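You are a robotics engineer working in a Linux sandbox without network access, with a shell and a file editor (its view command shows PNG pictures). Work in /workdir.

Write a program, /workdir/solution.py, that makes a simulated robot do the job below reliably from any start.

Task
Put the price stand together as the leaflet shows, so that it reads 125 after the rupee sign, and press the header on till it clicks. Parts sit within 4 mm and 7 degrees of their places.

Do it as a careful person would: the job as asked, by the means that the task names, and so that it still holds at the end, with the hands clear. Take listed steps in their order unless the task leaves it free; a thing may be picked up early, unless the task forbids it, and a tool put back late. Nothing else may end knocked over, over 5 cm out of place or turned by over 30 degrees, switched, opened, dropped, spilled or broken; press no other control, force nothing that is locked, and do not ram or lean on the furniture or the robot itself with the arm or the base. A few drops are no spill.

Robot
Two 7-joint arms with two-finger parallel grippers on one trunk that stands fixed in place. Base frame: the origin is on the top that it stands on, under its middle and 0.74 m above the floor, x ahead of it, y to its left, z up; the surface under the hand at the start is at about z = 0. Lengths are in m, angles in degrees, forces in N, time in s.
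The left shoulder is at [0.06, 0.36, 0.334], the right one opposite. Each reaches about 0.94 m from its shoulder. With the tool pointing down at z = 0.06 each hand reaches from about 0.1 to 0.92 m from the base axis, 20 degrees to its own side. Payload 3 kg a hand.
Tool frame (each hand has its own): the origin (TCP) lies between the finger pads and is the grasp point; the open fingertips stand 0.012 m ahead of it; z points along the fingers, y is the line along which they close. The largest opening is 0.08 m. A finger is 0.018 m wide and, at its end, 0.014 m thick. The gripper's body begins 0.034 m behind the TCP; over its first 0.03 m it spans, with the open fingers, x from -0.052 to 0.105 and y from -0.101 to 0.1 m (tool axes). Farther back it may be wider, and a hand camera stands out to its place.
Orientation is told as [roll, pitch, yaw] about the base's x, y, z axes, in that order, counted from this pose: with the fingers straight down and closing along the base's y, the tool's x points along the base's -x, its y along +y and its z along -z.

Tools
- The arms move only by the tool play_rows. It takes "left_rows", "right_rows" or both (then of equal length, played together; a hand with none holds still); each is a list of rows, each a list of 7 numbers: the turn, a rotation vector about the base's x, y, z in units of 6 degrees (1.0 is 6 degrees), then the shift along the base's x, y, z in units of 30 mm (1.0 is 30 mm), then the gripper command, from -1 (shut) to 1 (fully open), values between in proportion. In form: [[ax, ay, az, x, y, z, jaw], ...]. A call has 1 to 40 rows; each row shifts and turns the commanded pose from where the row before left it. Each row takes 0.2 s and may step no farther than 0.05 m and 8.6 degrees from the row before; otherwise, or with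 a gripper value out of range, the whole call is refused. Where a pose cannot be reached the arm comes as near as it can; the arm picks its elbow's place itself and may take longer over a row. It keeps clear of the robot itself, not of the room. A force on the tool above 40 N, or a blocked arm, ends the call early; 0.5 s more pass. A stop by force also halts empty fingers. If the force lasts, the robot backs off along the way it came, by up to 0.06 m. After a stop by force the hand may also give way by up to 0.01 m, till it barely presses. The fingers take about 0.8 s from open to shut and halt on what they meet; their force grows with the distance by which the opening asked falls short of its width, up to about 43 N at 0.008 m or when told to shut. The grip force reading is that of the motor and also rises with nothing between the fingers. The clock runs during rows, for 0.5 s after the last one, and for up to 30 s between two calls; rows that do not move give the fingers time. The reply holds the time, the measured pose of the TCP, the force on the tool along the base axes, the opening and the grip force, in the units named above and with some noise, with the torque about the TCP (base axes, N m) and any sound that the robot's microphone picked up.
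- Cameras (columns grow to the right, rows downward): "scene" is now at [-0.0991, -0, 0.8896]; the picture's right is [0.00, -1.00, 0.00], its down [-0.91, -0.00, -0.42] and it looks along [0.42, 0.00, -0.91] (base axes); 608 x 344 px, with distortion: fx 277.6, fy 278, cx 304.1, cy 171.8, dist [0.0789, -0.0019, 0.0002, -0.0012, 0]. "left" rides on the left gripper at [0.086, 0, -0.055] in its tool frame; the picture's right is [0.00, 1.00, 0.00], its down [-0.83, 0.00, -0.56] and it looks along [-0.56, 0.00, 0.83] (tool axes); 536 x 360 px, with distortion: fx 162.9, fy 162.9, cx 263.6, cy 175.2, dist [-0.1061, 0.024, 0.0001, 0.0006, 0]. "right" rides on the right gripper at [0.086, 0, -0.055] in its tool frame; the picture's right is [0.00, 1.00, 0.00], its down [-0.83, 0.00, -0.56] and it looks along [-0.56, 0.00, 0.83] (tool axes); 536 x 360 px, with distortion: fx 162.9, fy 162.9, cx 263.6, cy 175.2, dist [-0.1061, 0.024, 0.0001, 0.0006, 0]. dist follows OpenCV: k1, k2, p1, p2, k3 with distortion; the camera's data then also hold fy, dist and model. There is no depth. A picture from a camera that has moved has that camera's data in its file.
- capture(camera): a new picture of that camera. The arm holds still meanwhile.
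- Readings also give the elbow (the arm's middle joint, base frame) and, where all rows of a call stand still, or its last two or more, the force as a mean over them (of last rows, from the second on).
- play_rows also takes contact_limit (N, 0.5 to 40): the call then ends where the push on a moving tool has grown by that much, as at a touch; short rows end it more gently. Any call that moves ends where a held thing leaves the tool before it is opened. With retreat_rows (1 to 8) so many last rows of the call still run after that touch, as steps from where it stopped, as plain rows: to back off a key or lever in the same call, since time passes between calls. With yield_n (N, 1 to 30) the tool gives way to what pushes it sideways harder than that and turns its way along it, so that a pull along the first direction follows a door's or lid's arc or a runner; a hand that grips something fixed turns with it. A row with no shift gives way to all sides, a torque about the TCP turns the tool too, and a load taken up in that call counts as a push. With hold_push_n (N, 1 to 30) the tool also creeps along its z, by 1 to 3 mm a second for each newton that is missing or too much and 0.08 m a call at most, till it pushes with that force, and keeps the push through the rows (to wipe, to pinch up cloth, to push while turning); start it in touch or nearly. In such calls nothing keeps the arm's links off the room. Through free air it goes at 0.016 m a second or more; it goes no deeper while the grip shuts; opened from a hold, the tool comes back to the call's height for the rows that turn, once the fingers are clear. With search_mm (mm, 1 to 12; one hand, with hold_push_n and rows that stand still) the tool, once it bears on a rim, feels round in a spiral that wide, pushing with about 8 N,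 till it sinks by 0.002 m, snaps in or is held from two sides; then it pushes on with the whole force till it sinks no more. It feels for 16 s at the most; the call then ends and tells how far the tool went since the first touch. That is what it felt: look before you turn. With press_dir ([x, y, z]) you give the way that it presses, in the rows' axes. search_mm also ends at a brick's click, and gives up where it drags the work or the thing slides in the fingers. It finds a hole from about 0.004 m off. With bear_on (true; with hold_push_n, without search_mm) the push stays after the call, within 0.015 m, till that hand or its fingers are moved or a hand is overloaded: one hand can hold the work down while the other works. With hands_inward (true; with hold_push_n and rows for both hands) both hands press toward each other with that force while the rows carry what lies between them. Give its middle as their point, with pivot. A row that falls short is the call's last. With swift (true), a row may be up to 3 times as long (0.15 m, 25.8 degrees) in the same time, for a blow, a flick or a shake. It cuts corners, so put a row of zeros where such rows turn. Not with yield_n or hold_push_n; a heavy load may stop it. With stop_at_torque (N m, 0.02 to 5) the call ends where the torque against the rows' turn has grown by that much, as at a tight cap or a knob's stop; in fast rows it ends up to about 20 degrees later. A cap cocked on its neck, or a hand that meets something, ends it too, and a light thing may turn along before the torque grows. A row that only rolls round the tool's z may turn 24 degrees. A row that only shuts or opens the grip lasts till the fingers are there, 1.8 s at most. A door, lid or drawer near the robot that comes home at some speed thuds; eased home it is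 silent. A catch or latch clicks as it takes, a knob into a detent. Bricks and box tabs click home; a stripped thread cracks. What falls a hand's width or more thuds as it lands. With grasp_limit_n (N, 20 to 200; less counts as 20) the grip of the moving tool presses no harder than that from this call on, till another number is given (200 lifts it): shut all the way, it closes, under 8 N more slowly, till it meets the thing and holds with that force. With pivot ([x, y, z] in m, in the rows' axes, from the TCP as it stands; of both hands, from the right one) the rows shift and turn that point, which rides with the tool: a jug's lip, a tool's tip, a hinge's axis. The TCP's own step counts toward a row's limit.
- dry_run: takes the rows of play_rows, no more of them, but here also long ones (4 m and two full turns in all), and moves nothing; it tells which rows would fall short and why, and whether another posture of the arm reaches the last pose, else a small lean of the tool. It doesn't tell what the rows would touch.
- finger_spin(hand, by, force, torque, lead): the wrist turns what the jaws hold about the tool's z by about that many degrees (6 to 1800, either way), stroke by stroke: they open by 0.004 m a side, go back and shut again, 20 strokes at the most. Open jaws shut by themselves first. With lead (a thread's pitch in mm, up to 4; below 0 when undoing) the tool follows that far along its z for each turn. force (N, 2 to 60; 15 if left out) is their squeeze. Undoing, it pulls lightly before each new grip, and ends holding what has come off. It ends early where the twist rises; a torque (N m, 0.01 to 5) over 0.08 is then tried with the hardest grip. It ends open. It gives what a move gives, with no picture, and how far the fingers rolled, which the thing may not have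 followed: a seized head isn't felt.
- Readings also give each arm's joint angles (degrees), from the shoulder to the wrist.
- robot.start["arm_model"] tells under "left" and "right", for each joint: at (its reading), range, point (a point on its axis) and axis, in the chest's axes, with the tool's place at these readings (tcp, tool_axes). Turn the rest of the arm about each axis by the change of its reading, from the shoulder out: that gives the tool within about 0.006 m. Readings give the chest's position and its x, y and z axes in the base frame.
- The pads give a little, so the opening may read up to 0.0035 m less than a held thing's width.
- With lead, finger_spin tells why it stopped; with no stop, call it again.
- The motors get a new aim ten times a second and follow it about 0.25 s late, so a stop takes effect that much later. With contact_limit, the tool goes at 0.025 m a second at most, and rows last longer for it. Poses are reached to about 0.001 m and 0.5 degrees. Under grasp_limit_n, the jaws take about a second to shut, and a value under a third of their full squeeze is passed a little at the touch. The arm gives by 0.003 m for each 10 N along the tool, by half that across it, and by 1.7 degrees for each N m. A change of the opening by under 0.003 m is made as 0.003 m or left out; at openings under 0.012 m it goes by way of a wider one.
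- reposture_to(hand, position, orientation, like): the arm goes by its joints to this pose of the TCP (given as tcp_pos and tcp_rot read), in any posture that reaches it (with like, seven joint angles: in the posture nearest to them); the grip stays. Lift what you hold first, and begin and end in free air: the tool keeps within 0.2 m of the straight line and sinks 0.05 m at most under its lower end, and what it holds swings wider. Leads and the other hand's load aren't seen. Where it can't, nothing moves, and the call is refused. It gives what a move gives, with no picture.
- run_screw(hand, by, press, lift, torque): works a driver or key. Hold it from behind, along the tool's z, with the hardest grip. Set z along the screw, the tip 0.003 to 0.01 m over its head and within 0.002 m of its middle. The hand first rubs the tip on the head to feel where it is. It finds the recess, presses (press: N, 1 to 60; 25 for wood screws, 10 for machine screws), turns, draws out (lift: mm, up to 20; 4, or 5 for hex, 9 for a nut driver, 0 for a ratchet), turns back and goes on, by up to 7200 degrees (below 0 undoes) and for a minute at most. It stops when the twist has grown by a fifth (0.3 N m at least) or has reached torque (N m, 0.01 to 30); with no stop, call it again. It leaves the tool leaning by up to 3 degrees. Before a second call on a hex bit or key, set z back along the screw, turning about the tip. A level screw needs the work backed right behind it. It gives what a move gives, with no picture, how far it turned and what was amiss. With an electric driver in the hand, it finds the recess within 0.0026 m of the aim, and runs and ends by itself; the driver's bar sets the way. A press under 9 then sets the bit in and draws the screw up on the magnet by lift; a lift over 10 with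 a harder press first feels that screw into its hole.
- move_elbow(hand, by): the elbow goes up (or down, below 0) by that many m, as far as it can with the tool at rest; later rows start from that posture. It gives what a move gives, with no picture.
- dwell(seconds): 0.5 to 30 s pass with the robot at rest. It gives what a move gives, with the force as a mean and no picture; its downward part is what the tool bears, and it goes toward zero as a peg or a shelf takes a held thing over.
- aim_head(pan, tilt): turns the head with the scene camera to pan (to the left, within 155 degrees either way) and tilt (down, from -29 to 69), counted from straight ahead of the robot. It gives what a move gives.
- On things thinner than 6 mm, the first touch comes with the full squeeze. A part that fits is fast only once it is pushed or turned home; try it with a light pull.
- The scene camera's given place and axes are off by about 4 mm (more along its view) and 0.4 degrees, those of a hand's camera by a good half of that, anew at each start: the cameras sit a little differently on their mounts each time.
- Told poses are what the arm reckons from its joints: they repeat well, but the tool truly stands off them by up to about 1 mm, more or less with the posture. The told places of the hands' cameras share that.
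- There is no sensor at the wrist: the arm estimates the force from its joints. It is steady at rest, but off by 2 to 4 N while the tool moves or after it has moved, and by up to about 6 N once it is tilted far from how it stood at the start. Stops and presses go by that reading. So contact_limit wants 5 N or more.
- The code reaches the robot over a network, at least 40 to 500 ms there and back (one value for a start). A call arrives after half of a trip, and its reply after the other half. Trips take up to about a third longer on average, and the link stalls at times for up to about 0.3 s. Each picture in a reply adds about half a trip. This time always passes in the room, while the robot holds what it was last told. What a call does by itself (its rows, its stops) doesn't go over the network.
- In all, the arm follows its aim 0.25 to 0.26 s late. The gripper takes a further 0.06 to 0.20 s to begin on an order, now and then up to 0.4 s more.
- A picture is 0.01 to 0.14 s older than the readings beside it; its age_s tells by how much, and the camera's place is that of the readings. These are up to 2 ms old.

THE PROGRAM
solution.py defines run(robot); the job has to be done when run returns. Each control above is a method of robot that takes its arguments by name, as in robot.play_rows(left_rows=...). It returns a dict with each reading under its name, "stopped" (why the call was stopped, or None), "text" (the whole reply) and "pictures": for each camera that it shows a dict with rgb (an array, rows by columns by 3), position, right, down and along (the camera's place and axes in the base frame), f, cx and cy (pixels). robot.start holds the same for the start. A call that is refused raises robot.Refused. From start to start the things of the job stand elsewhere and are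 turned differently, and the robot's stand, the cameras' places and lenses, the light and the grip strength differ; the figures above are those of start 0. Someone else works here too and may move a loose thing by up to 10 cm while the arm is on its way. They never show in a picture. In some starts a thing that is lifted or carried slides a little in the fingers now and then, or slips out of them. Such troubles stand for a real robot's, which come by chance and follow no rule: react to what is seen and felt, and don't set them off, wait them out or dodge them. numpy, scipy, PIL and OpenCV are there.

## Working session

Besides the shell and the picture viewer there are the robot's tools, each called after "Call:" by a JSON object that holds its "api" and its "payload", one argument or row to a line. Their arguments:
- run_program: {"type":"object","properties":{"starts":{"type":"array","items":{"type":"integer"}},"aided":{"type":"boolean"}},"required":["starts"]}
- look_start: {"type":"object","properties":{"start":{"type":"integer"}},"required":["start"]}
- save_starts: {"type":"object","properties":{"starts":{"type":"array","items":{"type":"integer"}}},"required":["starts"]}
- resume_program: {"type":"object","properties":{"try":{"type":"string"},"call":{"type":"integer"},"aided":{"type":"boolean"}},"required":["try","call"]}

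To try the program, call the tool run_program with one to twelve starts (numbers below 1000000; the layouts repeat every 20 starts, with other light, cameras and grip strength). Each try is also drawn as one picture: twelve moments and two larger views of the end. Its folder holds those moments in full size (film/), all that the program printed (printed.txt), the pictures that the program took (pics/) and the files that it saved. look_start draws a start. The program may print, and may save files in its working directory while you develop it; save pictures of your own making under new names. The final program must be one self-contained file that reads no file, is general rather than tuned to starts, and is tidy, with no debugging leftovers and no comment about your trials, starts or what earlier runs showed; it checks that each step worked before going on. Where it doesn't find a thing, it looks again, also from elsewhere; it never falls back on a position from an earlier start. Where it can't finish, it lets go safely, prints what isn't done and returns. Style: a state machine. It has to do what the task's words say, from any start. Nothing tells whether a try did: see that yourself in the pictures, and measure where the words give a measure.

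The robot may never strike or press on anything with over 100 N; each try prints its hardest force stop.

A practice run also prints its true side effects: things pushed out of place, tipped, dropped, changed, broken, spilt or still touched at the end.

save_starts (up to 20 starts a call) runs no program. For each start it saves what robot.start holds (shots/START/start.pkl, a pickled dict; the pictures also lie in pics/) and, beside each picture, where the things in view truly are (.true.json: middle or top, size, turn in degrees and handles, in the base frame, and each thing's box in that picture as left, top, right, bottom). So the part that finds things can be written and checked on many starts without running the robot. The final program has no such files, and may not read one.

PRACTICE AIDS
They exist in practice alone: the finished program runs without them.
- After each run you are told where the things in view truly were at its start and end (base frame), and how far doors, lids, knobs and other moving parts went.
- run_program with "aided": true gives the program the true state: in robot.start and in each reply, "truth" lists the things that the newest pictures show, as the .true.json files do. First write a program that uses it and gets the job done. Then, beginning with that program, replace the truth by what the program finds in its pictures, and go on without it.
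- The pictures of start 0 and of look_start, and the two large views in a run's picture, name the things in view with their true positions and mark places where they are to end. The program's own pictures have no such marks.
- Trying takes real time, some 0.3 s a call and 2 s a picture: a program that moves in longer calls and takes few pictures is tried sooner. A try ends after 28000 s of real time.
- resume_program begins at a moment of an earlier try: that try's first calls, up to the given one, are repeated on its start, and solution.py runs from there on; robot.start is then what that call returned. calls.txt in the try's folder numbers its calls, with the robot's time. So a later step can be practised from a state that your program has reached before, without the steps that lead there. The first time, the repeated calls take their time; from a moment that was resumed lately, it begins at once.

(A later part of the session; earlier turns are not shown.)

```bash
cd /workdir && ls && ls dev && wc -l dev/p*.py solution.py && cat dev/build.sh && cat dev/lg.sh
```

```text
dev
dev_014
pics
runs
shots
solution.py
start0
ba.py
base.py
build.sh
collect.py
debug.py
dims.py
kin.py
layouts.py
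lg.sh
mont.py
off.py
online.py
online.sh
p1_geo.py
p2_arm.py
p3_model.py
p4_vision.py
p5_job.py
replay.py
slides.py
sub.py
vis0.py
zh.py
zoom.py
zz.py
    82 dev/p1_geo.py
   143 dev/p2_arm.py
   150 dev/p3_model.py
   316 dev/p4_vision.py
   621 dev/p5_job.py
  1407 solution.py
  2719 total
#!/bin/bash
cd /workdir; cat dev/p1_geo.py dev/p2_arm.py dev/p3_model.py dev/p4_vision.py dev/p5_job.py > solution.py
[ "$1" = debug ] && cat dev/debug.py >> solution.py
python -m py_compile solution.py && rm -rf __pycache__; wc -l solution.py
#!/bin/bash
# lg.sh RUN [grep pattern]
for d in /workdir/runs/*$1*; do echo "== $d"; sed '/Traceback/,$d' $d/log.txt | grep -E "${2:-.}" | sed 's/np.float64//; s/  */ /g' | cut -c1-${W:-210}; done
```

```bash
cd /workdir && cat dev/p1_geo.py dev/p2_arm.py dev/p3_model.py
```

```text
"""Put the price stand together: stem, frame, the tiles for "rupee 1 2 5", then the header.

The hand cameras find the foot and the two holders by colour. Box models of the parts are
then fitted to the edges in the pictures, the held part and its seat together, and the part
is fed in under a force limit. The state machine in Job checks every step.
"""
import contextlib
import itertools

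import cv2
import numpy as np
from numpy.linalg import inv, norm
from scipy.optimize import linear_sum_assignment
from scipy.spatial.transform import Rotation

MM = 0.001
DEG = np.pi / 180


# ---------------------------------------------------------------- poses (4 x 4 matrices)

def pose(at=(0, 0, 0), yaw=0.0, pitch=0.0, roll=0.0):
    matrix = np.eye(4)
    matrix[:3, :3] = Rotation.from_euler("xyz", [roll, pitch, yaw], degrees=True).as_matrix()
    matrix[:3, 3] = at
    return matrix


FINGERS_DOWN = np.diag([-1.0, 1.0, -1.0, 1.0])


def hand_pose(at, yaw, lean=0.0):
    """Fingers down; a positive lean tips the hand toward the side of its camera."""
    return pose(at, yaw, -lean) @ FINGERS_DOWN


def nudge(change):
    """The pose for a shift and a rotation vector."""
    matrix = np.eye(4)
    matrix[:3, :3] = cv2.Rodrigues(np.asarray(change[3:], float))[0]
    matrix[:3, 3] = change[:3]
    return matrix


def shifted(matrix, by):
    return pose(by) @ matrix


def raised(matrix, height):
    """The same pose, at this height at least."""
    return shifted(matrix, (0, 0, max(0.0, height - matrix[2, 3])))


def difference(start, goal):
    """Shift and rotation vector from one pose to another, in the base's axes."""
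    turn = Rotation.from_matrix(goal[:3, :3] @ start[:3, :3].T).as_rotvec()
    return np.r_[goal[:3, 3] - start[:3, 3], turn]


def advanced(matrix, change):
    result = nudge(np.r_[0, 0, 0, change[3:]]) @ matrix
    result[:3, 3] = matrix[:3, 3] + change[:3]
    return result


def carry(matrix, points):
    return np.asarray(points) @ matrix[:3, :3].T + matrix[:3, 3]


def heading(matrix):
    return np.degrees(np.arctan2(matrix[1, 0], matrix[0, 0]))


def wrap(angle, period=360.0):
    return (angle + period / 2) % period - period / 2


def spread(x, y, z, roll, pitch, yaw):
    """Standard deviations of a pose, given in millimetres and degrees."""
    return np.array([x * MM, y * MM, z * MM, roll * DEG, pitch * DEG, yaw * DEG])


# ---------------------------------------------------------------- the arms

TRAVEL = 0.30       # height of the TCP between places
MOUNT_SPREAD = spread(2.5, 2.5, 4.0, 0.3, 0.3, 0.3)


class Trouble(Exception):
    """The job cannot go on."""


class Bumped(Exception):
    """The arm was stopped where nothing should have been in its way."""


class Slipped(Exception):
    """The part has left the fingers."""


def camera_pose(picture):
    matrix = pose(picture["position"])
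    axes = np.array([picture["right"], picture["down"], picture["along"]]).T
    matrix[:3, :3] = Rotation.from_matrix(axes).as_matrix()
    return matrix


class Arm:
    """One arm with its gripper and its camera."""

    def __init__(self, robot, side):
        self.robot, self.side = robot, side
        self.sign = 1 if side == "left" else -1
        self.shoulder = np.add(robot.start["chest position"], robot.start["arm_model"][side]["point"][1])
        self.sounds = []
        self.note(robot.start)
        self.jaw = 1.0
        self.parked = self.laden = False
        self.told_mount = inv(self.pose) @ camera_pose(robot.start["pictures"][side])
        self.mount_error = np.zeros(6)
        self.mount_doubt = np.diag(MOUNT_SPREAD ** 2)

    def note(self, reply):
        roll, pitch, yaw = reply[self.side + "_tcp_rot"]
        self.pose = pose(reply[self.side + "_tcp_pos"], yaw, pitch, roll) @ FINGERS_DOWN
        self.width = reply[self.side + "_width"]
        self.force = np.array(reply[self.side + "_contact_force"])
        self.stopped = reply["stopped"]
        self.sounds += [line for line in reply["text"].splitlines() if line.startswith("heard")]

    def row(self, change):
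        return [float(v) for v in np.r_[change[3:] / (6 * DEG), change[:3] / 0.03, self.jaw]]

    def rows_through(self, goals, step, turn):
        """Rows along straight lines through these poses, no longer than step and turn."""
        rows, start = [], self.pose
        for goal in goals:
            change = difference(start, goal)
            count = int(np.ceil(max(norm(change[:3]) / step, norm(change[3:]) / (turn * DEG), 1e-3)))
            rows += [self.row(change / count)] * count
            start = goal
        return rows

    def play(self, rows, **options):
        """False if the arm was stopped."""
        for first in range(0, len(rows), 40):
            self.note(self.robot.play_rows(**{self.side + "_rows": rows[first:first + 40]}, **options))
            if self.laden and (self.width < 0.002 or "left the tool" in str(self.stopped)):
                raise Slipped()
            if self.stopped:
                return False
        return True

    def move(self, *goals, step=0.035, turn=7.0, **options):
        """Go through these poses. False if the arm was stopped."""
        return self.play(self.rows_through(goals, step, turn), **options)

    def go(self, *goals, **options):
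        """Go through free air."""
        if not self.move(*goals, **options):
            raise Bumped(self.stopped)

    def can_follow(self, *goals):
        rows = self.rows_through(goals, 0.05, 15.0)
        if len(rows) > 40:
            rows = self.rows_through(goals, 0.15, 40.0)
        try:
            return "every row is in reach" in self.robot.dry_run(**{self.side + "_rows": rows})["text"]
        except self.robot.Refused:
            return False

    def set_opening(self, width):
        self.jaw = float(np.clip(width / 0.04 - 1, -1, 1))

    def grip(self, width):
        self.set_opening(width)
        self.play([self.row(np.zeros(6))])

    def bearing(self, at):
        return np.degrees(np.arctan2(at[1] - self.shoulder[1], at[0] - self.shoulder[0]))

    def wrist_turn(self, tool):
        """About where the last joint stands with the elbow up."""
        return self.sign * wrap(heading(tool @ FINGERS_DOWN) - self.bearing(tool[:3, 3]))

    def strain(self, tool):
        """0 for a pose in the middle of the arm's range, 1 and more where it cannot be held."""
        flange = tool[:3, 3] - 0.207 * tool[:3, 2] - self.shoulder
        outward = flange - tool[:3, 2] * (flange @ tool[:3, 2])
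        stretch = norm(flange - 0.088 * outward / norm(outward))
        return max(abs(stretch - 0.468) / 0.235, abs(self.wrist_turn(tool) + 20) / 130)

    def swing(self, bearing, radius, height):
        """Turn the whole arm about its shoulder, with the elbow up."""
        at = self.shoulder + radius * np.array([np.cos(bearing * DEG), np.sin(bearing * DEG), 0])
        at[2] = height
        like = [-self.sign * bearing, -36 + 230 * (radius - 0.36), 0, 140, 0, 65, 0]
        self.note(self.robot.reposture_to(hand=self.side, position=[float(v) for v in at],
                                          orientation=[0.0, 0.0, float(bearing)], like=[float(v) for v in like]))
        if self.stopped:
            raise Bumped(self.stopped)

    def draw_in(self):
        """Up and toward the shoulder, away from whatever stands behind the work."""
        outward = self.pose[:3, 3] - self.shoulder
        outward[2] = 0
        high = shifted(raised(self.pose, 0.38), -0.02 * outward / norm(outward))
        near = shifted(high, -(norm(outward) - 0.40) * outward / norm(outward))
        self.go(high, near)

    def park(self):
        if not self.parked:
            self.draw_in()
            for bearing, radius, height in ((0, 0.36, 0.38), (65, 0.36, 0.38), (134, 0.46, 0.33)):
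                self.swing(self.sign * bearing, radius, height)
            self.parked = True

    def unpark(self):
        """Bring the hand over the work."""
        for bearing in (65, 0) if self.parked else ():
            self.swing(self.sign * bearing, 0.36, 0.38)
        self.swing(-self.sign * 55, 0.42, 0.36)
        self.parked = False


# ---------------------------------------------------------------- the things, as boxes
# A thing's origin is the middle of its underside; its front faces -x. Boxes are in
# millimetres: (x from, x to, y from, y to, z from, z to).

ON_TABLE = spread(15, 15, 1.0, 0.15, 0.15, 5.0)
IN_HOLDER = spread(0.5, 0.5, 0.2, 0.15, 0.4, 0.7)
IN_SOCKET = spread(0.4, 0.4, 0.3, 1.0, 0.7, 2.0)
IN_POCKET = spread(0.5, 0.5, 0.3, 0.3, 1.0, 1.0)
IN_FINGERS = spread(0.2, 0.5, 1.5, 0.3, 0.3, 0.3)
SLID_IN_FINGERS = spread(0.2, 1.5, 2.0, 2.0, 0.3, 0.3)


def block(depth, width, bottom, top):
    return [(-depth / 2, depth / 2, -width / 2, width / 2, bottom, top)]


def mirrored(*boxes):
    return list(boxes) + [(a, b, -d, -c, e, f) for a, b, c, d, e, f in boxes]


def socket(outer, bottom, top):
    far, near = outer / 2, 10.35
    return ([(-far, -near, -far, far, bottom, top), (near, far, -far, far, bottom, top)]
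            + mirrored((-near, near, near, far, bottom, top)))


class Body:
    """A rigid thing. Its pose is its seat in a parent (a body, an arm or the table) and a fitted error."""

    def __init__(self, name, rounding=0.0, **boxes_by_colour):
        self.name = name
        self.colours = [colour for colour, boxes in boxes_by_colour.items() for _ in boxes]
        self.boxes = np.vstack(list(boxes_by_colour.values())).reshape(-1, 3, 2) * MM
        self.height = self.boxes[:, 2, 1].max()
        self.rounding = np.broadcast_to(rounding, len(self.boxes)) * MM       # of each box's edges
        self.put(None, None, ON_TABLE)

    def put(self, parent, seat, play, pivot=(0, 0, 0)):
        self.parent, self.seat, self.play = parent, seat, play
        self.pivot = pose(pivot)
        self.error = np.zeros(6)

    def chain(self):
        """This body and those that carry it."""
        return [self] + (self.parent.chain() if isinstance(self.parent, Body) else [])

    def known(self):
        return all(body.seat is not None for body in self.chain())

    def held(self):
        return isinstance(self.parent, Arm)

    def in_parent(self):
        return self.seat @ self.pivot @ nudge(self.error) @ inv(self.pivot)

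    def pose(self, tool=None):
        if self.held():
            return (self.parent.pose if tool is None else tool) @ self.in_parent()
        return self.in_parent() if self.parent is None else self.parent.pose() @ self.in_parent()


@contextlib.contextmanager
def unchanged(things):
    """Try something out: afterwards these things are as they were."""
    kept = [dict(vars(thing)) for thing in things]
    try:
        yield
    finally:
        for thing, state in zip(things, kept):
            vars(thing).update(state)


def make_foot():
    return Body("foot", (5.5, 0, 0, 0, 0), dark=block(125.4, 125.4, 0, 14.6) + socket(33.6, 14.6, 45.5))


def make_stem():
    return Body("stem", 0.9, metal=block(19.6, 19.6, 0, 84.7))


def make_frame():
    plates = [(3, 7, -99, 99, 20.3, 78), (-7, 3, -99, 99, 20.3, 29), (-7, -3, -99, 99, 29, 33)]
    walls = block(6, 3.3, 29, 78) + mirrored((-3, 3, 46.55, 49.85, 29, 78), (-3, 3, 94.8, 99, 29, 78))
    lips = [(-7, -3, -5.5, 5.5, 33, 78)] + mirrored((-7, -3, 42.7, 53.7, 33, 78), (-7, -3, 90.9, 99, 33, 78))
    return Body("frame", 0.9, red=plates + walls + lips + socket(30, 0, 20))


def make_header():
    return Body("header", 0.9, red=block(14, 197.8, 0, 25.3), yellow=block(4, 169.8, 25.3, 70.1))


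def make_tile(name):
    return Body(name, white=block(4.8, 43.7, 0, 69.9))


def make_board():
    return Body("parts holder", wood=block(190.2, 219.8, 0, 17.9))


def make_rack():
    return Body("tile holder", wood=[(-69.8, 0, -99.8, 99.8, 0, 16.8), (0, 69.8, -99.8, 99.8, 0, 39)])


def make_fingers(opening):
    inner = opening / 2 / MM
    return Body("fingers", robot=mirrored((-10, 10, inner - 0.5, inner + 15.5, -13, 12),
                                          (-11, 11, inner, inner + 22, -40, -6),
                                          (-12, 12, inner, inner + 28, -40, -14)))


HAND = Body("hand", robot=[(-33, 33, -101, 101, -130, -34), (-52, 105, -30, 30, -100, -34)])
MAST = Body("mast", robot=block(110, 110, 0, 60) + block(90, 70, 60, 140) + block(50, 50, 140, 900))
ARM_BASE = Body("arm's base", robot=[(-150, 75, -75, 75, 0, 140), (-150, 30, -100, 100, 0, 140)])

BOARD_SEATS = {"stem": (-0.0681, 0, 0.006), "header": (-0.0102, 0, 0.018), "frame": (0.0648, 0, 0.018)}
RACK_SEATS = [(x, y, z) for x, z in ((-0.035, 0.008), (0.035, 0.030)) for y in (0.064, 0.0, -0.064)]
POCKETS = {"rupee": 0.0723, "1": 0.0241, "2": -0.0241, "5": -0.0723}


def cast(origin, rays, solids):
    """What the rays meet first among (pose, boxes) solids: ray length, running box number, face normal."""
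    nearest, number, normal = np.full(len(rays), np.inf), np.full(len(rays), -1), np.zeros((len(rays), 3))
    each, first = np.arange(len(rays)), 0
    for place, boxes in solids:
        local = rays @ place[:3, :3] + 1e-12
        cuts = (boxes - carry(inv(place), origin)[:, None])[None] / local[:, None, :, None]
        enters, leaves = np.minimum(cuts[..., 0], cuts[..., 1]), np.maximum(cuts[..., 0], cuts[..., 1])
        length = enters.max(2)
        length[(length > leaves.min(2)) | (length <= 0)] = np.inf
        box = length.argmin(1)
        axis = enters[each, box].argmax(1)
        closer = length[each, box] < nearest
        nearest[closer] = length[each, box][closer]
        number[closer] = first + box[closer]
        normal[closer] = (-np.sign(local[each, axis])[:, None] * place[:3, :3].T[axis])[closer]
        first += len(boxes)
    return nearest, number, normal


def gap(body, place, other, other_place):
    """The widest slab that parts two bodies along one of their axes; below 0 where they meet."""
    axes = np.vstack([place[:3, :3].T, other_place[:3, :3].T])
    spans = []
    for thing, where in ((body, place), (other, other_place)):
        half = np.diff(thing.boxes, axis=2)[..., 0] / 2
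        spans.append((carry(where, thing.boxes.mean(2)) @ axes.T, half @ np.abs(axes @ where[:3, :3]).T))
    (middle, reach), (other_middle, other_reach) = spans
    return (np.abs(middle[:, None] - other_middle) - reach[:, None] - other_reach).max(2).min()
```

```bash
cd /workdir && cat dev/p4_vision.py
```

```text
# ---------------------------------------------------------------- seeing

VIEW_SPREAD = spread(0.2, 0.2, 0.2, 0.04, 0.04, 0.04)     # of the told pose, between nearby views
BLEED = 0.22        # pixels by which a bright thing seems to reach into a dark one
CLEAR_ROWS = 0.77   # below this share of a picture the gripper's body fills it


def ramp(values, low, high):
    return np.clip((values - low) / (high - low), 0, 1)


def balanced(rgb):
    """The picture in units of the bright, nearly grey table top."""
    image = cv2.GaussianBlur(rgb.astype(np.float32), (0, 0), 0.6) + 3
    pixels = image[:int(0.6 * len(image)):3, ::3].reshape(-1, 3)
    tint = np.log(pixels / pixels.mean(1, keepdims=True))
    grey = np.zeros(3)
    for width in (0.25, 0.15, 0.1):
        miss = norm(tint - grey, axis=1)
        plain = pixels[miss <= max(width, np.percentile(miss, 10))]
        white = np.median(plain[plain.sum(1) >= np.median(plain.sum(1))], axis=0)
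        grey = np.log(white / white.mean())
    return image / white


class View:
    """A picture of a hand camera, with the pose that the hand had."""

    def __init__(self, arm, picture):
        self.arm, self.fingers = arm, make_fingers(arm.width)
        self.told_tool = camera_pose(picture) @ inv(arm.told_mount)
        self.error = np.zeros(6)
        self.mount_before = arm.mount_error, arm.mount_doubt
        self.focal = np.array([picture["f"], picture.get("fy", picture["f"])])
        self.centre = np.array([picture["cx"], picture["cy"]])
        self.lens = picture.get("dist", np.zeros(5))
        self.image = balanced(picture["rgb"])
        red, green, blue = np.log(self.image).transpose(2, 0, 1)
        warm, reddish = ramp(red - blue, 0.18, 0.3), ramp(red - green, 0.35, 0.5)
        yellowish = ramp(green - blue, 0.42, 0.55) * (1 - reddish)
        self.masks = {"red": warm * reddish, "yellow": warm * yellowish,
                      "wood": warm * (1 - reddish) * (1 - yellowish),
                      "dark": ramp(-green, 0.3, 0.6) * ramp(blue - red, -0.12, 0.0),
                      "white": ramp(green, -1.0, -0.7) * (1 - warm)}

    def tool(self):
        return self.told_tool @ nudge(self.error)

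    def camera(self):
        return self.tool() @ self.arm.told_mount @ nudge(self.arm.mount_error)

    def project(self, points):
        local = carry(inv(self.camera()), points)
        depth = np.maximum(local[..., 2], 1e-4)
        x, y = local[..., 0] / depth, local[..., 1] / depth
        square = np.minimum(x * x + y * y, 4.0)
        k1, k2, p1, p2, k3 = self.lens
        swell = 1 + square * (k1 + square * (k2 + square * k3))
        return self.centre + self.focal * np.stack([x * swell + 2 * p1 * x * y + p2 * (square + 2 * x * x),
                                                    y * swell + 2 * p2 * x * y + p1 * (square + 2 * y * y)], -1)

    def shows(self, pixels):
        rows, columns = self.image.shape[:2]
        return ((pixels > 6) & (pixels < (columns - 7, CLEAR_ROWS * rows))).all(-1)

    def read(self, pixels, image=None, mode=cv2.INTER_LINEAR):
        """Values at a two-dimensional array of pixels."""
        return cv2.remap(self.image if image is None else image, pixels.astype(np.float32), None, mode,
                         borderMode=cv2.BORDER_REPLICATE)

    def solids(self, scene):
        return [(body.pose(self.tool()), body.boxes) for body in scene] + [(self.tool(), self.fingers.boxes)]

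    def unhidden(self, points, scene):
        """Which of the points the camera has in plain view."""
        eye = self.camera()[:3, 3]
        rays = points.reshape(-1, 3) - eye
        short = (1 - cast(eye, rays, self.solids(scene))[0]) * norm(rays, axis=1)
        return self.shows(self.project(points)) & (short < 0.001).reshape(points.shape[:-1])


class Outline:
    """Points on those edges of a body that a view should show, each with room to both sides."""

    def __init__(self, view, body, scene, room):
        self.view, self.body = view, body
        place, eye = body.pose(view.tool()), view.camera()[:3, 3]
        corners = np.array(list(itertools.product((0, 1), repeat=3)))
        pairs = [(a, b) for a in range(8) for b in range(a) if np.abs(corners[a] - corners[b]).sum() == 1]
        ends = body.boxes[:, np.arange(3), corners][:, pairs].reshape(-1, 2, 3)
        length = np.minimum(norm(np.diff(view.project(carry(place, ends)), axis=1)[:, 0], axis=1), 300)
        count = np.where(length > 4, np.clip((length - 3) / 3, 1, 40), 0).astype(int)
        edge = np.repeat(np.arange(len(ends)), count)
        order = np.arange(len(edge)) - np.repeat(np.cumsum(count) - count, count)
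        share = (1.5 + (order + 0.5) * (length - 3)[edge] / count[edge]) / length[edge]
        along = ends[edge, 1] - ends[edge, 0]
        points = carry(place, ends[edge, 0] + share[:, None] * along)
        to_corner = np.minimum(share, 1 - share) * norm(along, axis=1)
        keep = view.shows(view.project(points)) & (to_corner > body.rounding[edge // 12])
        edge, points, along = edge[keep], points[keep], along[keep] @ place[:3, :3].T

        pixels = view.project(points)
        slopes = np.stack([view.project(points + step) - pixels for step in 1e-5 * np.eye(3)], -1) / 1e-5
        across = np.einsum("nij,nj->ni", slopes, along)[:, ::-1] * (-1, 1)
        across /= norm(across, axis=1)[:, None] + 1e-12
        gain = np.einsum("ni,nij->nj", across, slopes)
        one_pixel = gain / (gain ** 2).sum(1)[:, None].clip(1e-9)

        rays = points - eye + np.array([-0.03, 0.03, -room, room])[:, None, None] * one_pixel
        reach, box, normal = cast(eye, rays.reshape(-1, 3), view.solids(scene))
        beyond = (reach.reshape(4, -1)[:2] - 1) * norm(points - eye, axis=1)
        box, normal = box.reshape(4, -1), normal.reshape(4, -1, 3)
        names = [colour for thing in scene + [view.fingers] for colour in thing.colours] + ["table"]
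        colour = np.array(names)[box]
        own = sum(len(thing.boxes) for thing in scene[:scene.index(body)]) + edge // 12
        on_edge = ((box[:2] == own) & (np.abs(beyond) < 0.0006)).any(0) & (beyond > -0.0006).all(0)
        bold = colour[0] != colour[1]
        folded = (normal[0] * normal[1]).sum(1) < 0.5
        alone = ((colour[:2] == colour[2:]) & (np.abs(normal[:2] - normal[2:]).sum(2) < 0.3)).all(0)
        keep = on_edge & (bold | folded) & alone & (colour != "robot").all(0)
        self.edge, self.across, self.gain, self.bold = edge[keep], across[keep], gain[keep], bold[keep]

        outward = (corners[pairs, :].sum(1) - 1)[self.edge % 12]
        grazed = np.abs(self.gain @ place[:3, :3]) * outward / norm(self.gain, axis=1)[:, None]
        rim = np.abs(np.sign(self.gain @ place[:3, :3] * outward).sum(1)) == 2
        inset = (np.where(rim[:, None], grazed, outward * 0.5 ** 0.5) - outward) @ place[:3, :3].T
        self.points = points[keep] + body.rounding[self.edge // 12, None] * inset
        self.pixels = view.project(self.points)
        self.vague = np.where(rim & self.bold, 0.1 * MM, 0.25 * MM + 0.1 * body.rounding[self.edge // 12])
        self.outward, self.inset, self.rim = outward, inset, rim

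    def measure(self, reach):
        """How far across the nearest clear edge lies from each point, in pixels, and its contrast."""
        if not len(self.edge):
            return np.zeros(0), np.zeros(0)
        steps = np.arange(-reach - 0.75, reach + 0.8, 0.25)
        line = self.pixels[:, None] + steps[:, None] * self.across[:, None]
        side = (self.across[:, ::-1] * (-1, 1))[:, None]
        profile = sum(self.view.read(line + k * side, mode=cv2.INTER_CUBIC) for k in (-1, 0, 1)) / 3
        slope = norm(profile[:, 4:] - profile[:, :-4], axis=2)
        before, here, after, steps = slope[:, :-2], slope[:, 1:-1], slope[:, 2:], steps[3:-3]
        merit = np.where((here >= before) & (here > after), here * np.exp(-(steps / reach) ** 2), 0)
        best = np.arange(len(merit)), merit.argmax(1)
        bend = np.minimum(before[best] - 2 * here[best] + after[best], -1e-6)
        offset = steps[best[1]] + np.clip(0.125 * (before[best] - after[best]) / bend, -0.25, 0.25)
        light = profile.mean(2)
        rise = ((light[:, 4:] - light[:, :-4]) / (light[:, 2:-2] + 0.05))[:, 1:-1][best]
        return offset + BLEED * self.bold * np.clip(2 * rise, -1, 1), np.where(merit[best] > 0, here[best], 0)


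def response(points, gain, place):
    """How gain . point grows with a small shift and turn of the pose that carries the points."""
    return np.hstack([gain @ place[:3, :3], np.cross(points - place[:3, 3], gain) @ place[:3, :3]])


def fit(views, bodies, scene, reaches=(3, 2, 1.5)):
    """Move the bodies, the views and the camera's mount till the outlines lie on the pictured edges."""
    arm = views[0].arm
    free = views + bodies
    slot = {thing: slice(6 * k + 6, 6 * k + 12) for k, thing in enumerate(free)}
    apart = [norm(difference(view.told_tool, views[-1].told_tool) * (1, 1, 1, 0.1, 0.1, 0.1)) for view in views]
    spreads = np.concatenate([np.ones(6)] + [VIEW_SPREAD * (0.6 + 8 * distance) for distance in apart]
                             + [body.play for body in bodies])
    prior = np.diag(spreads ** -2)
    mount_before, doubt_before = views[0].mount_before
    prior[:6, :6] = inv(doubt_before)

    for reach in reaches:
        slopes, misses, weights = [], [], []
        for view, body in itertools.product(views, bodies):
            outline = Outline(view, body, scene, min(reach, 2.5))
            points, gain = outline.points, outline.gain
            slope = np.zeros((len(points), len(prior)))
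            slope[:, :6] = -response(points, gain, view.camera())
            if not body.held():
                slope[:, slot[view]] = -response(points, gain, view.tool())
            for link in body.chain():
                if link in slot:
                    slope[:, slot[link]] = response(points, gain, link.pose(view.tool()) @ link.pivot)
            miss, contrast = outline.measure(reach)
            shared = 0.12 ** 2 + (outline.vague * norm(gain, axis=1)) ** 2
            variance = 0.25 ** 2 + shared * np.bincount(outline.edge)[outline.edge]
            slopes.append(slope)
            misses.append(miss)
            weights.append(ramp(contrast, 0.03, 0.1) / variance)
        slope, miss, weight = np.vstack(slopes), np.concatenate(misses), np.concatenate(weights)
        errors = np.concatenate([arm.mount_error - mount_before] + [thing.error for thing in free])
        change = np.zeros(len(prior))
        for tolerance in np.geomspace(reach, max(0.5, reach / 4), 6):
            trust = weight / (1 + ((slope @ change - miss) / tolerance) ** 2)
            stiffness = slope.T @ (slope * trust[:, None]) + prior
            change = np.linalg.solve(stiffness, slope.T @ (trust * miss) - prior @ errors)
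        arm.mount_error = arm.mount_error + change[:6]
        for thing in free:
            thing.error = thing.error + change[slot[thing]]
    arm.mount_doubt = inv(stiffness)[:6, :6] + np.diag((0.04 * MOUNT_SPREAD) ** 2)


def trial(views, body, scene, seat, play, reaches):
    """Fit a body from this seat in its parent, changing nothing: its support, and where it came to lie."""
    with unchanged([body, views[0].arm] + views):
        body.put(body.parent, seat, play, body.pivot[:3, 3])
        fit(views, [body], scene, reaches)
        return support(views, body, scene), body.in_parent()


def support(views, body, scene):
    """The share of a body's outline that lies on an edge in the pictures; the newest one must agree."""
    found = []
    for view in views:
        outline = Outline(view, body, scene, 1.5)
        miss, contrast = outline.measure(1.5)
        found.append(((np.abs(miss) < 0.8) & (contrast > 0.04))[outline.bold])
    return min(np.concatenate(found + [np.zeros(5)]).mean(), np.append(found[-1], np.ones(8)).mean() + 0.15)


def scan(view, body, scene, start, drops, rolls=(0.0,)):
    """How well the picture shows the body at each drop and roll from a pose in its parent, and those poses."""
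    seats = [start @ body.pivot @ pose((0, 0, -drop), roll=roll) @ inv(body.pivot)
             for drop, roll in itertools.product(drops, rolls)]
    with unchanged([body]):
        body.seat, body.error = start, np.zeros(6)
        outline, place = Outline(view, body, scene, 1.0), body.pose(view.tool())
    if not len(outline.edge):
        return np.zeros(len(seats)), seats
    moves = place @ inv(start) @ np.array(seats) @ inv(place)
    pixels = view.project(outline.points @ moves[:, :3, :3].transpose(0, 2, 1) + moves[:, None, :3, 3])
    along = outline.across[:, ::-1] * (-1, 1)
    step = sum(view.read(pixels + k * along + outline.across) - view.read(pixels + k * along - outline.across)
               for k in (-1, 0, 1)) / 3
    contrast = norm(step, axis=2) * view.shows(pixels)
    telling = np.minimum(np.abs(outline.gain @ place[:3, 2]) * MM, 0.4) / np.bincount(outline.edge)[outline.edge] ** 0.8
    return (contrast / (contrast + 0.05)) @ telling / telling.sum(), seats


def span(reach, step):
    return np.arange(-round(reach / step), round(reach / step) + 1) * step


# The strokes of each sign, in millimetres to the right of the tile's middle and above its underside.
SIGNS = {
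    "rupee": [[(-11, 45), (12, 45)], [(-11, 36), (12, 36)],
              [(-4, 45), (2, 43), (3, 36), (1, 30), (-4, 27), (-9, 26), (5, 12)]],
    "1": [[(-7, 37), (2, 46), (2, 12)]],
    "2": [[(-10, 37), (-7, 43), (0, 46), (7, 43), (10, 37), (7, 30), (-9, 12), (11, 12)]],
    "3": [[(-9, 41), (-5, 45), (0, 46), (6, 44), (9, 38), (6, 32), (-2, 30), (6, 28), (10, 21), (7, 14),
           (0, 12), (-7, 14), (-11, 19)]],
    "5": [[(10, 45), (-7, 45), (-8, 31), (-2, 34), (5, 32), (9, 27), (9, 19), (5, 13), (-1, 11), (-7, 14),
           (-10, 19)]],
    "7": [[(-11, 45), (10, 45), (-3, 12)]],
}


def read_sign(views, tile, scene):
    """How well the tile's front matches each of SIGNS, from -1 to 1, in the view that shows it best."""
    right, up = np.meshgrid(np.arange(-15, 16), np.arange(12, 50))
    face = np.stack([np.full(right.shape, -2.5), -right, up], -1) * MM
    best, scores = 0.0, np.zeros(len(SIGNS))
    for view in views:
        points = carry(tile.pose(view.tool()), face)
        seen, pixels = view.unhidden(points, scene), view.project(points)
        stretch = np.linalg.svd([pixels[19, 16] - pixels[19, 15], pixels[20, 15] - pixels[19, 15]])[1]
        if seen.mean() < 0.7 or stretch[1] * seen.mean() ** 3 <= best:
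            continue
        best = stretch[1] * seen.mean() ** 3
        light = view.read(pixels, mode=cv2.INTER_CUBIC).mean(2)
        ink = (1 - light / cv2.blur(cv2.dilate(light, np.ones((5, 15))), (9, 9)))[seen]
        for k, strokes in enumerate(SIGNS.values()):
            drawn = np.zeros((46, 39), np.float32)
            cv2.polylines(drawn, [np.add(line, (19, -8)).astype(np.int32) for line in strokes], False, 1, 3)
            drawn = cv2.GaussianBlur(drawn, (0, 0), 1.5)
            scores[k] = max(np.corrcoef(drawn[row:row + 38, column:column + 31][seen], ink)[0, 1]
                            for row in range(1, 8) for column in range(2, 7))
    return np.nan_to_num(scores)


CELL = 0.003
TABLE = np.stack(np.meshgrid(np.arange(-0.05, 0.7, CELL), np.arange(-0.65, 0.75, CELL), [0.0],
                             indexing="ij"), -1)[:, :, 0]


def map_from_above(views, height, value, held):
    """The mean of value(masks) over the views, on a level grid; 0 where none sees it."""
    total, count = 0, 0
    for view in views:
        points = TABLE + (0, 0, height)
        seen = np.repeat(np.repeat(view.unhidden(points[::3, ::3], held), 3, 0), 3, 1)
        seen = seen[:TABLE.shape[0], :TABLE.shape[1]]
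        total = total + seen * view.read(view.project(points), value(view.masks))
        count = count + seen
    return (total / np.maximum(count, 1)).astype(np.float32)


def likely_places(views, body, headings, held):
    """Poses on the table where the colour has the body's size and shape, the best first."""
    colour, size = body.colours[0], body.boxes[:, :2, 1].max(0)
    height = body.boxes[:2, 2, 1].mean() if colour == "wood" else body.boxes[0, 2, 1]
    inside = map_from_above(views, height, lambda m: 2 * m[colour] + m["red"] + m["yellow"] - 1, held)
    around = map_from_above(views, height, lambda m: 2 * m[colour] - 1, held)
    steps = np.arange(-60, 61) * CELL
    grid = np.stack(np.meshgrid(steps, steps, indexing="ij"), -1)
    scores = []
    for angle in headings:
        outside = (np.abs(grid @ pose(yaw=angle)[:2, :2]) - size).max(-1)
        core, band = (outside < 0) & (outside > -0.025), (outside > 0) & (outside < 0.02)
        scores.append(sum(cv2.filter2D(image, -1, (sign * part / part.sum()).astype(np.float32)) / 2
                          for image, part, sign in ((inside, core, 1), (around, band, -1))))
    best, angle = np.max(scores, 0), np.argmax(scores, 0)
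    places = []
    while len(places) < 3 and best.max() > 0.3:
        cell = np.unravel_index(best.argmax(), best.shape)
        places.append(pose(TABLE[cell], headings[angle[cell]]))
        best[norm(TABLE - TABLE[cell], axis=-1) < 0.06] = 0
    return places
```

```bash
cd /workdir && sed -n 1,330p dev/p5_job.py
```

```text
# ---------------------------------------------------------------- the job

ORDER = ["stem", "frame", "rupee", "1", "2", "5", "header"]
LOOK_OUTS = [[(0.30, 0.02, 0), (0.32, 0.13, 45), (0.30, 0.03, 90), (0.30, 0.11, 150)],   # x, y across, yaw
             [(0.40, 0.25, 90), (0.28, 0.18, 60), (0.24, -0.02, 60)],
             [(0.38, 0.0, 0), (0.38, 0.05, 130), (0.34, 0.24, 120)]]
# Aims that are tried in turn at a rim: along the fingers' closing line, which is seen best, and across it.
AIMS = [(0.0, 0.0)] + sorted(itertools.product(span(1.2 * MM, 0.6 * MM), span(2.1 * MM, 0.7 * MM)),
                             key=lambda aim: np.hypot(1.6 * aim[0], aim[1]))
SHIFTS = [pose(yaw=angle)[:3, 0] * length for length in (0.016, 0.029, 0.042) for angle in range(0, 360, 30)]
MOST_SHIFT = 0.043      # how far a loose thing may be slid in all
NO_WAY = 6.0            # the cost of a step for which there is no grip


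class Kind:
    """How a thing may be gripped; for a part also where it goes, how deep it enters and how hard it is pushed."""

    def __init__(self, thickness, grip_height, offsets, turns, carrier=None, seat=(0, 0, 0), depth=0.0, pushes=()):
        self.thickness, self.grip_height, self.offsets, self.turns = thickness, grip_height, offsets, turns
        self.carrier, self.seat, self.depth, self.pushes = carrier, pose(seat), depth, pushes

    def place(self):
        return self.carrier.pose() @ self.seat


TILE_GRIP = 0.005, 0.066, (0, 0.008, -0.008), (0,)
FOOT_GRIP = 0.0336, 0.038, (0,), (0, 90)


class Plan:
    """A grip in the part's own axes, with the part counted as turned so much at its holder and in its seat."""

    def __init__(self, grip, turn_from, turn_to, cost):
        self.grip, self.turn_from, self.turn_to, self.cost = grip, pose(yaw=turn_from), pose(yaw=turn_to), cost


class Job:
    def __init__(self, robot):
        self.robot = robot
        self.arm, self.idle = Arm(robot, "left"), Arm(robot, "right")
        self.roots = self.foot, self.board, self.rack = make_foot(), make_board(), make_rack()
        self.parts = {part.name: part for part in (make_stem(), make_frame(), make_header())}
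        for name, part in self.parts.items():
            part.put(self.board, pose(BOARD_SEATS[name]), IN_HOLDER)
        self.tiles = [make_tile("tile") for _ in RACK_SEATS]
        for tile, seat in zip(self.tiles, RACK_SEATS):
            tile.put(self.rack, pose(seat), IN_HOLDER)
        stem, frame, header = self.parts.values()
        self.bodies = [*self.roots, stem, frame, header, *self.tiles]
        self.kinds = {
            "stem": Kind(0.020, 0.073, (0,), (0, 90, 180, 270), self.foot, (0, 0, 0.0142), 0.0318, (20, 30)),
            "frame": Kind(0.014, 0.068, (0, 0.0482, -0.0482), (0,), stem, (0, 0, 0.0648), 0.0202, (20, 30)),
            "header": Kind(0.004, 0.050, (0, 0.02, -0.02, 0.04, -0.04), (0, 180), frame, (0, 0, 0.078), 0.020,
                           (25, 32, 39))}
        for name, across in POCKETS.items():
            self.kinds[name] = Kind(*TILE_GRIP, frame, (0, across, 0.028), 0.050, (9, 14))
        self.todo = list(ORDER)
        self.views = []
        self.plan = self.origin = self.gripped = None
        self.arranged = self.pressed_home = False
        self.counts = {}
        self.slid = {root: np.zeros(3) for root in self.roots}
        self.stuck_arms = set()

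    @property
    def part(self):
        return self.parts[self.todo[0]]

    @property
    def kind(self):
        return self.kinds[self.todo[0]]

    def count(self, what, most):
        """Count a repeat within the present step, and give up after too many."""
        key = len(self.todo), what
        self.counts[key] = self.counts.get(key, 0) + 1
        if self.counts[key] > most:
            raise Trouble(f"{what} did not succeed")
        return self.counts[key]

    def scene(self):
        return [body for body in self.bodies if body.known()]

    def family(self, root):
        return [body for body in self.scene() if root in body.chain()]

    def load(self):
        return [body for body in self.scene() if body.held()]

    def tiles_read(self):
        return all(name in self.parts for name in POCKETS)

    def source(self):
        """The thing on the table that is needed next, besides the foot."""
        return self.part.chain()[-1] if self.tiles_read() else self.rack

    def over_seat(self, height, aside=0.0, across=0.0):
        """The hand's pose that has the held part this high over its seat."""
        return self.kind.place() @ self.plan.turn_to @ pose((aside, across, height)) @ inv(self.part.in_parent())

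    def height_over_seat(self):
        return (inv(self.kind.place()) @ self.part.pose())[2, 3]

    # ---- room for the hand

    def room(self, tool, opening=None, skip=()):
        """The gap between the hand at this pose, with what it holds, and everything else."""
        fingers = make_fingers(self.arm.width if opening is None else opening)
        movers = [(HAND, tool), (fingers, tool)] + [(body, body.pose(tool)) for body in self.load()]
        others = [(body, body.pose()) for body in self.scene() if not body.held() and body not in skip]
        return min(gap(*mover, *other) for mover in movers for other in others + [(MAST, np.eye(4))])

    def base_room(self, tool):
        """How far the gripper's body stays from the axes of both arms' bases."""
        rim = carry(tool, [(x, y, z) for x in (-0.035, 0.035) for y in (-0.1, -0.05, 0, 0.05, 0.1)
                           for z in (-0.04, -0.1)] + [(0.105, 0, -0.06)])
        return min(norm(rim[:, :2] - arm.shoulder[:2], axis=1).min() for arm in (self.arm, self.idle))

    def clear_of(self, tool):
        """The same pose, raised till the hand has room."""
        while self.room(tool) < 0.007 and tool[2, 3] < TRAVEL:
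            tool = shifted(tool, (0, 0, 0.005))
        return tool

    def gate(self, tool):
        """The pose at travel height from which the hand comes down to this one, clear of the shoulders."""
        tool = raised(tool, TRAVEL)
        while self.base_room(tool) < 0.14:
            tool = shifted(tool, (0.01, 0, 0))
        return tool

    def rise(self):
        if self.arm.pose[2, 3] < TRAVEL - 0.01:
            clear = self.clear_of(shifted(self.arm.pose, (0, 0, 0.025)))
            self.arm.go(clear, self.gate(clear))

    def home_in(self, goal, tip, within):
        """Small steps land at random: repeat them till a point of the tool is truly over its place."""
        for step in range(12):
            miss = difference(self.arm.pose @ pose(tip), goal @ pose(tip))
            if norm(miss[:2]) < within and abs(miss[2]) < 2.5 * MM and norm(miss[3:]) < (0.35 + 0.02 * step) * DEG:
                break
            within *= 1.06
            share = 1.0 if norm(miss[:2]) > 1.2 * MM else 0.75
            turn = miss[3:] * (norm(miss[3:]) > 0.25 * DEG)
            change = np.r_[share * miss[:2], miss[2] + 1.5 * MM * (step % 2), turn]
            if not self.arm.move(advanced(self.arm.pose @ pose(tip), change) @ inv(pose(tip)), step=0.003,
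                                 contact_limit=6):
                return False
        return True

    # ---- looking

    def look(self, *places):
        """Take a picture from each of these poses, or from where the hand is."""
        for place in places or [None]:
            if place is not None:
                self.arm.go(place)
            picture = self.robot.capture(camera=self.arm.side)["pictures"][self.arm.side]
            self.views.append(View(self.arm, picture))
            if self.load():
                self.follow_slide()

    def follow_slide(self):
        """See whether the held part has sunk between the pads; if so, the older views no longer hold."""
        part, view, scene = self.part, self.views[-1], self.scene()
        off_centre = abs(part.pivot[1, 3]) > 0.012
        rolls = span(20, 1.0) if off_centre else (0.0,)
        scores, seats = scan(view, part, scene, self.gripped, np.arange(-2, 34, 0.5) * MM, rolls)
        moves = np.array([norm(difference(part.in_parent(), seat) * (1, 1, 1, 0.05, 0.05, 0.05)) for seat in seats])
        if scores.max() > scores[moves <= max(moves.min(), 1.5 * MM)].max() + 0.06:
            seat = seats[scores.argmax()]
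            part.put(self.arm, seat, SLID_IN_FINGERS if off_centre else IN_FINGERS, inv(seat)[:3, 3])
            self.views = [view]

    def locate(self, root):
        """Find a thing on the table in the present views: where it was, or else anywhere."""
        scene = [body for body in self.bodies if body.known() or root in body.chain()]

        def attempt(place):
            return trial(self.views, root, scene, place, ON_TABLE, (6, 4, 2.5, 1.5))

        quality, place = attempt(root.pose()) if root.known() else (0, None)
        if quality < 0.75:
            middle = heading(root.pose()) if root.known() else (-7 if root is self.foot else 0)
            others = [body.pose()[:3, 3] for body in self.roots if body is not root and body.known()]
            places = likely_places(self.views, root, middle + np.arange(-45, 46, 3), self.load())
            trials = [attempt(place) for place in places
                      if all(norm(place[:3, 3] - other) > 0.06 for other in others)]
            quality, place = max(trials + [(quality, place)], key=lambda result: result[0])
        if quality >= 0.7:
            root.put(None, pose((*place[:2, 3], 0), heading(place)), ON_TABLE)
        return quality >= 0.7

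    def track(self, *roots):
        """Bring these things, with all that they carry, and the held part up to date."""
        if not all(self.locate(root) for root in roots):
            return False
        fit(self.views, sum((self.family(root) for root in roots), self.load()), self.scene())
        return True

    def face_view(self, tiles):
        """A pose that the arm can reach from which the fronts of all these tiles show well."""
        faces = np.array([tile.pose() @ pose((0, 0, 0.03)) for tile in tiles])
        middle = pose(faces[:, :3, 3].mean(0), heading(faces[0]))
        choices = []
        for yaw, back, side, height in itertools.product(range(-90, 91, 30), (0.0, 0.03, 0.06, 0.09, 0.12),
                                                         (0.0, 0.05, 0.1), (0.1, 0.13, 0.16, 0.2)):
            tool = middle @ hand_pose((-back, -np.sign(yaw) * side, height), yaw)
            camera = tool @ self.arm.told_mount
            rays = faces[:, :3, 3] - camera[:3, 3]
            local = rays @ camera[:3, :3]
            framed = (np.abs(local[:, 0]) < 1.3 * local[:, 2]) & (np.abs(local[:, 1] / local[:, 2] + 0.33) < 0.57)
            if framed.all() and self.arm.strain(tool) < 1 and self.base_room(tool) > 0.1:
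                choices.append((-((rays @ middle[:3, 0]) / norm(rays, axis=1) ** 2).min(), tool))
        roomy = (tool for _, tool in sorted(choices, key=lambda choice: choice[0]) if self.room(tool) > 0.02)
        return next((tool for tool in itertools.islice(roomy, 12) if self.arm.can_follow(self.gate(tool), tool)), None)

    def signs_on(self, tiles):
        """Look at these tiles from the front: their scores for each sign, or None if they cannot be seen."""
        tool = self.face_view(tiles)
        if tool is None:
            return None
        self.views = []
        self.look(self.gate(tool), tool)
        found = self.track(tiles[0].chain()[-1])
        scores = np.array([read_sign(self.views, tile, self.scene()) for tile in tiles])
        self.rise()
        return scores * found

    # ---- planning

    def plans(self, arm, thing, kind, seating=True):
        """The grips with which an arm might take a thing, and seat it too, the easiest first."""
        found, opening = [], kind.thickness + 0.02
        for turn, yaw, offset, lean in itertools.product(
                (0, 90) if 90 in kind.turns else (0,), (90, -90), kind.offsets, range(-32, 33, 8)):
            grip = hand_pose((0, offset, kind.grip_height), yaw, lean)
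            pick = thing.pose() @ pose(yaw=turn) @ grip
            if arm.strain(pick) > 1 or self.base_room(pick) < 0.065:
                continue
            for turn_to in kind.turns if seating else (0,):
                place = kind.place() @ pose(yaw=turn_to) @ grip if seating else pick
                swing = abs(arm.wrist_turn(pick) - arm.wrist_turn(place))
                strain = max(arm.strain(tool) for tool in (pick, self.gate(pick), self.gate(place), place))
                cramp = max(0.0, 0.115 - min(self.base_room(pick), self.base_room(place)))
                cost = (abs(lean) / 16 + abs(offset) / (max(kind.offsets) or 1) + swing / 150
                        + 6 * max(0.0, strain - 0.85) + 60 * cramp)
                if strain <= 1 and swing <= 165:
                    found.append((Plan(grip, turn, turn_to, cost), pick, place))
        return (plan for plan, pick, place in sorted(found, key=lambda entry: entry[0].cost)
                if gap(HAND, plan.grip, thing, np.eye(4)) > 0.002 and self.room(pick, opening, [thing]) > 0.004
                and self.room(place, opening, [thing]) > 0.0005)

    def least_cost(self, arm, name):
        best = next(self.plans(arm, self.parts[name], self.kinds[name]), None)
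        return min(best.cost, NO_WAY - 1) if best else NO_WAY

    def first_in_reach(self, thing, kind, shift=None):
        """The easiest grip that the arm can follow to the part's seat, or through a shift over the table."""
        for plan in itertools.islice(self.plans(self.arm, thing, kind, shift is None), 14):
            pick = thing.pose() @ plan.turn_from @ plan.grip
            above = shifted(pick, (0, 0, 0.045))
            margin = [shifted(pick, (-0.003, side, -0.002)) for side in (-0.003, 0.003)]
            if shift is None:
                place = kind.place() @ plan.turn_to @ plan.grip
                onward = [above, self.gate(above), self.gate(place), shifted(place, (0, 0, 0.06)), place]
            else:
                onward = [shifted(pick, shift), shifted(above, shift)]
            if self.arm.can_follow(self.gate(above), above, *margin, *onward):
                return plan
        return None

    def outlook(self, names):
        """The cost of each of these steps in turn for the better arm, as the things stand."""
        costs = []
        with unchanged(self.bodies):
            for name in names:
                part, kind = self.parts[name], self.kinds[name]
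                if part.known():
                    costs.append(min(self.least_cost(arm, name) for arm in (self.arm, self.idle)))
                part.put(kind.carrier, kind.seat, IN_SOCKET)
        return np.array(costs)

    def rated_shifts(self, root, names):
        """The ways to slide a thing over the table, with the cost of these steps afterwards, the best first."""
        rated = []
        for shift in SHIFTS:
            place = shifted(root.pose(), shift)
            others = [(body, body.pose()) for body in self.roots if body is not root and body.known()]
            others += [(MAST, np.eye(4))] + [(ARM_BASE, pose(arm.shoulder * (1, 1, 0))) for arm in (self.arm, self.idle)]
            if norm(self.slid[root] + shift) < MOST_SHIFT and all(
                    gap(root, place, *other) >= min(0.008, gap(root, root.pose(), *other)) for other in others):
                with unchanged([root]):
                    root.put(None, place, ON_TABLE)
                    rated.append((self.outlook(names).sum() + 30 * norm(shift), shift))
        return sorted(rated, key=lambda entry: entry[0])

    # ---- gripping and pushing

    def take_hold(self, thing, kind, plan):
        """Come down on a thing, looking on the way, and grip it. False if it was not there to be gripped."""
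        root = thing.chain()[-1]
        before = root.pose()

        def above(height, aside=0.0):
            return thing.pose() @ plan.turn_from @ pose((aside, 0, height)) @ plan.grip

        def in_place():
            return self.track(root) and norm(difference(before, root.pose())[:3]) < 0.01

        self.arm.set_opening(0.06)
        self.views = []
        self.look(self.gate(above(0.045)))
        if not in_place():
            return False
        aside = 0.03 * max((1, -1), key=lambda sign: self.base_room(above(0.06, 0.03 * sign)))
        self.look(self.clear_of(above(0.06, aside)), self.clear_of(above(0.035)))
        if not in_place() or support(self.views[-2:], thing, self.scene()) < 0.4:
            return False
        self.arm.grip(kind.thickness + 0.02)
        if not (self.arm.move(above(0), step=0.005, contact_limit=8) and self.home_in(above(0), (0, 0, 0), 0.6 * MM)):
            self.arm.go(above(0.04))
            return False
        self.arm.grip(0)
        if abs(self.arm.width - kind.thickness) > 0.003:
            self.let_go(kind)
            return False
        return True
```

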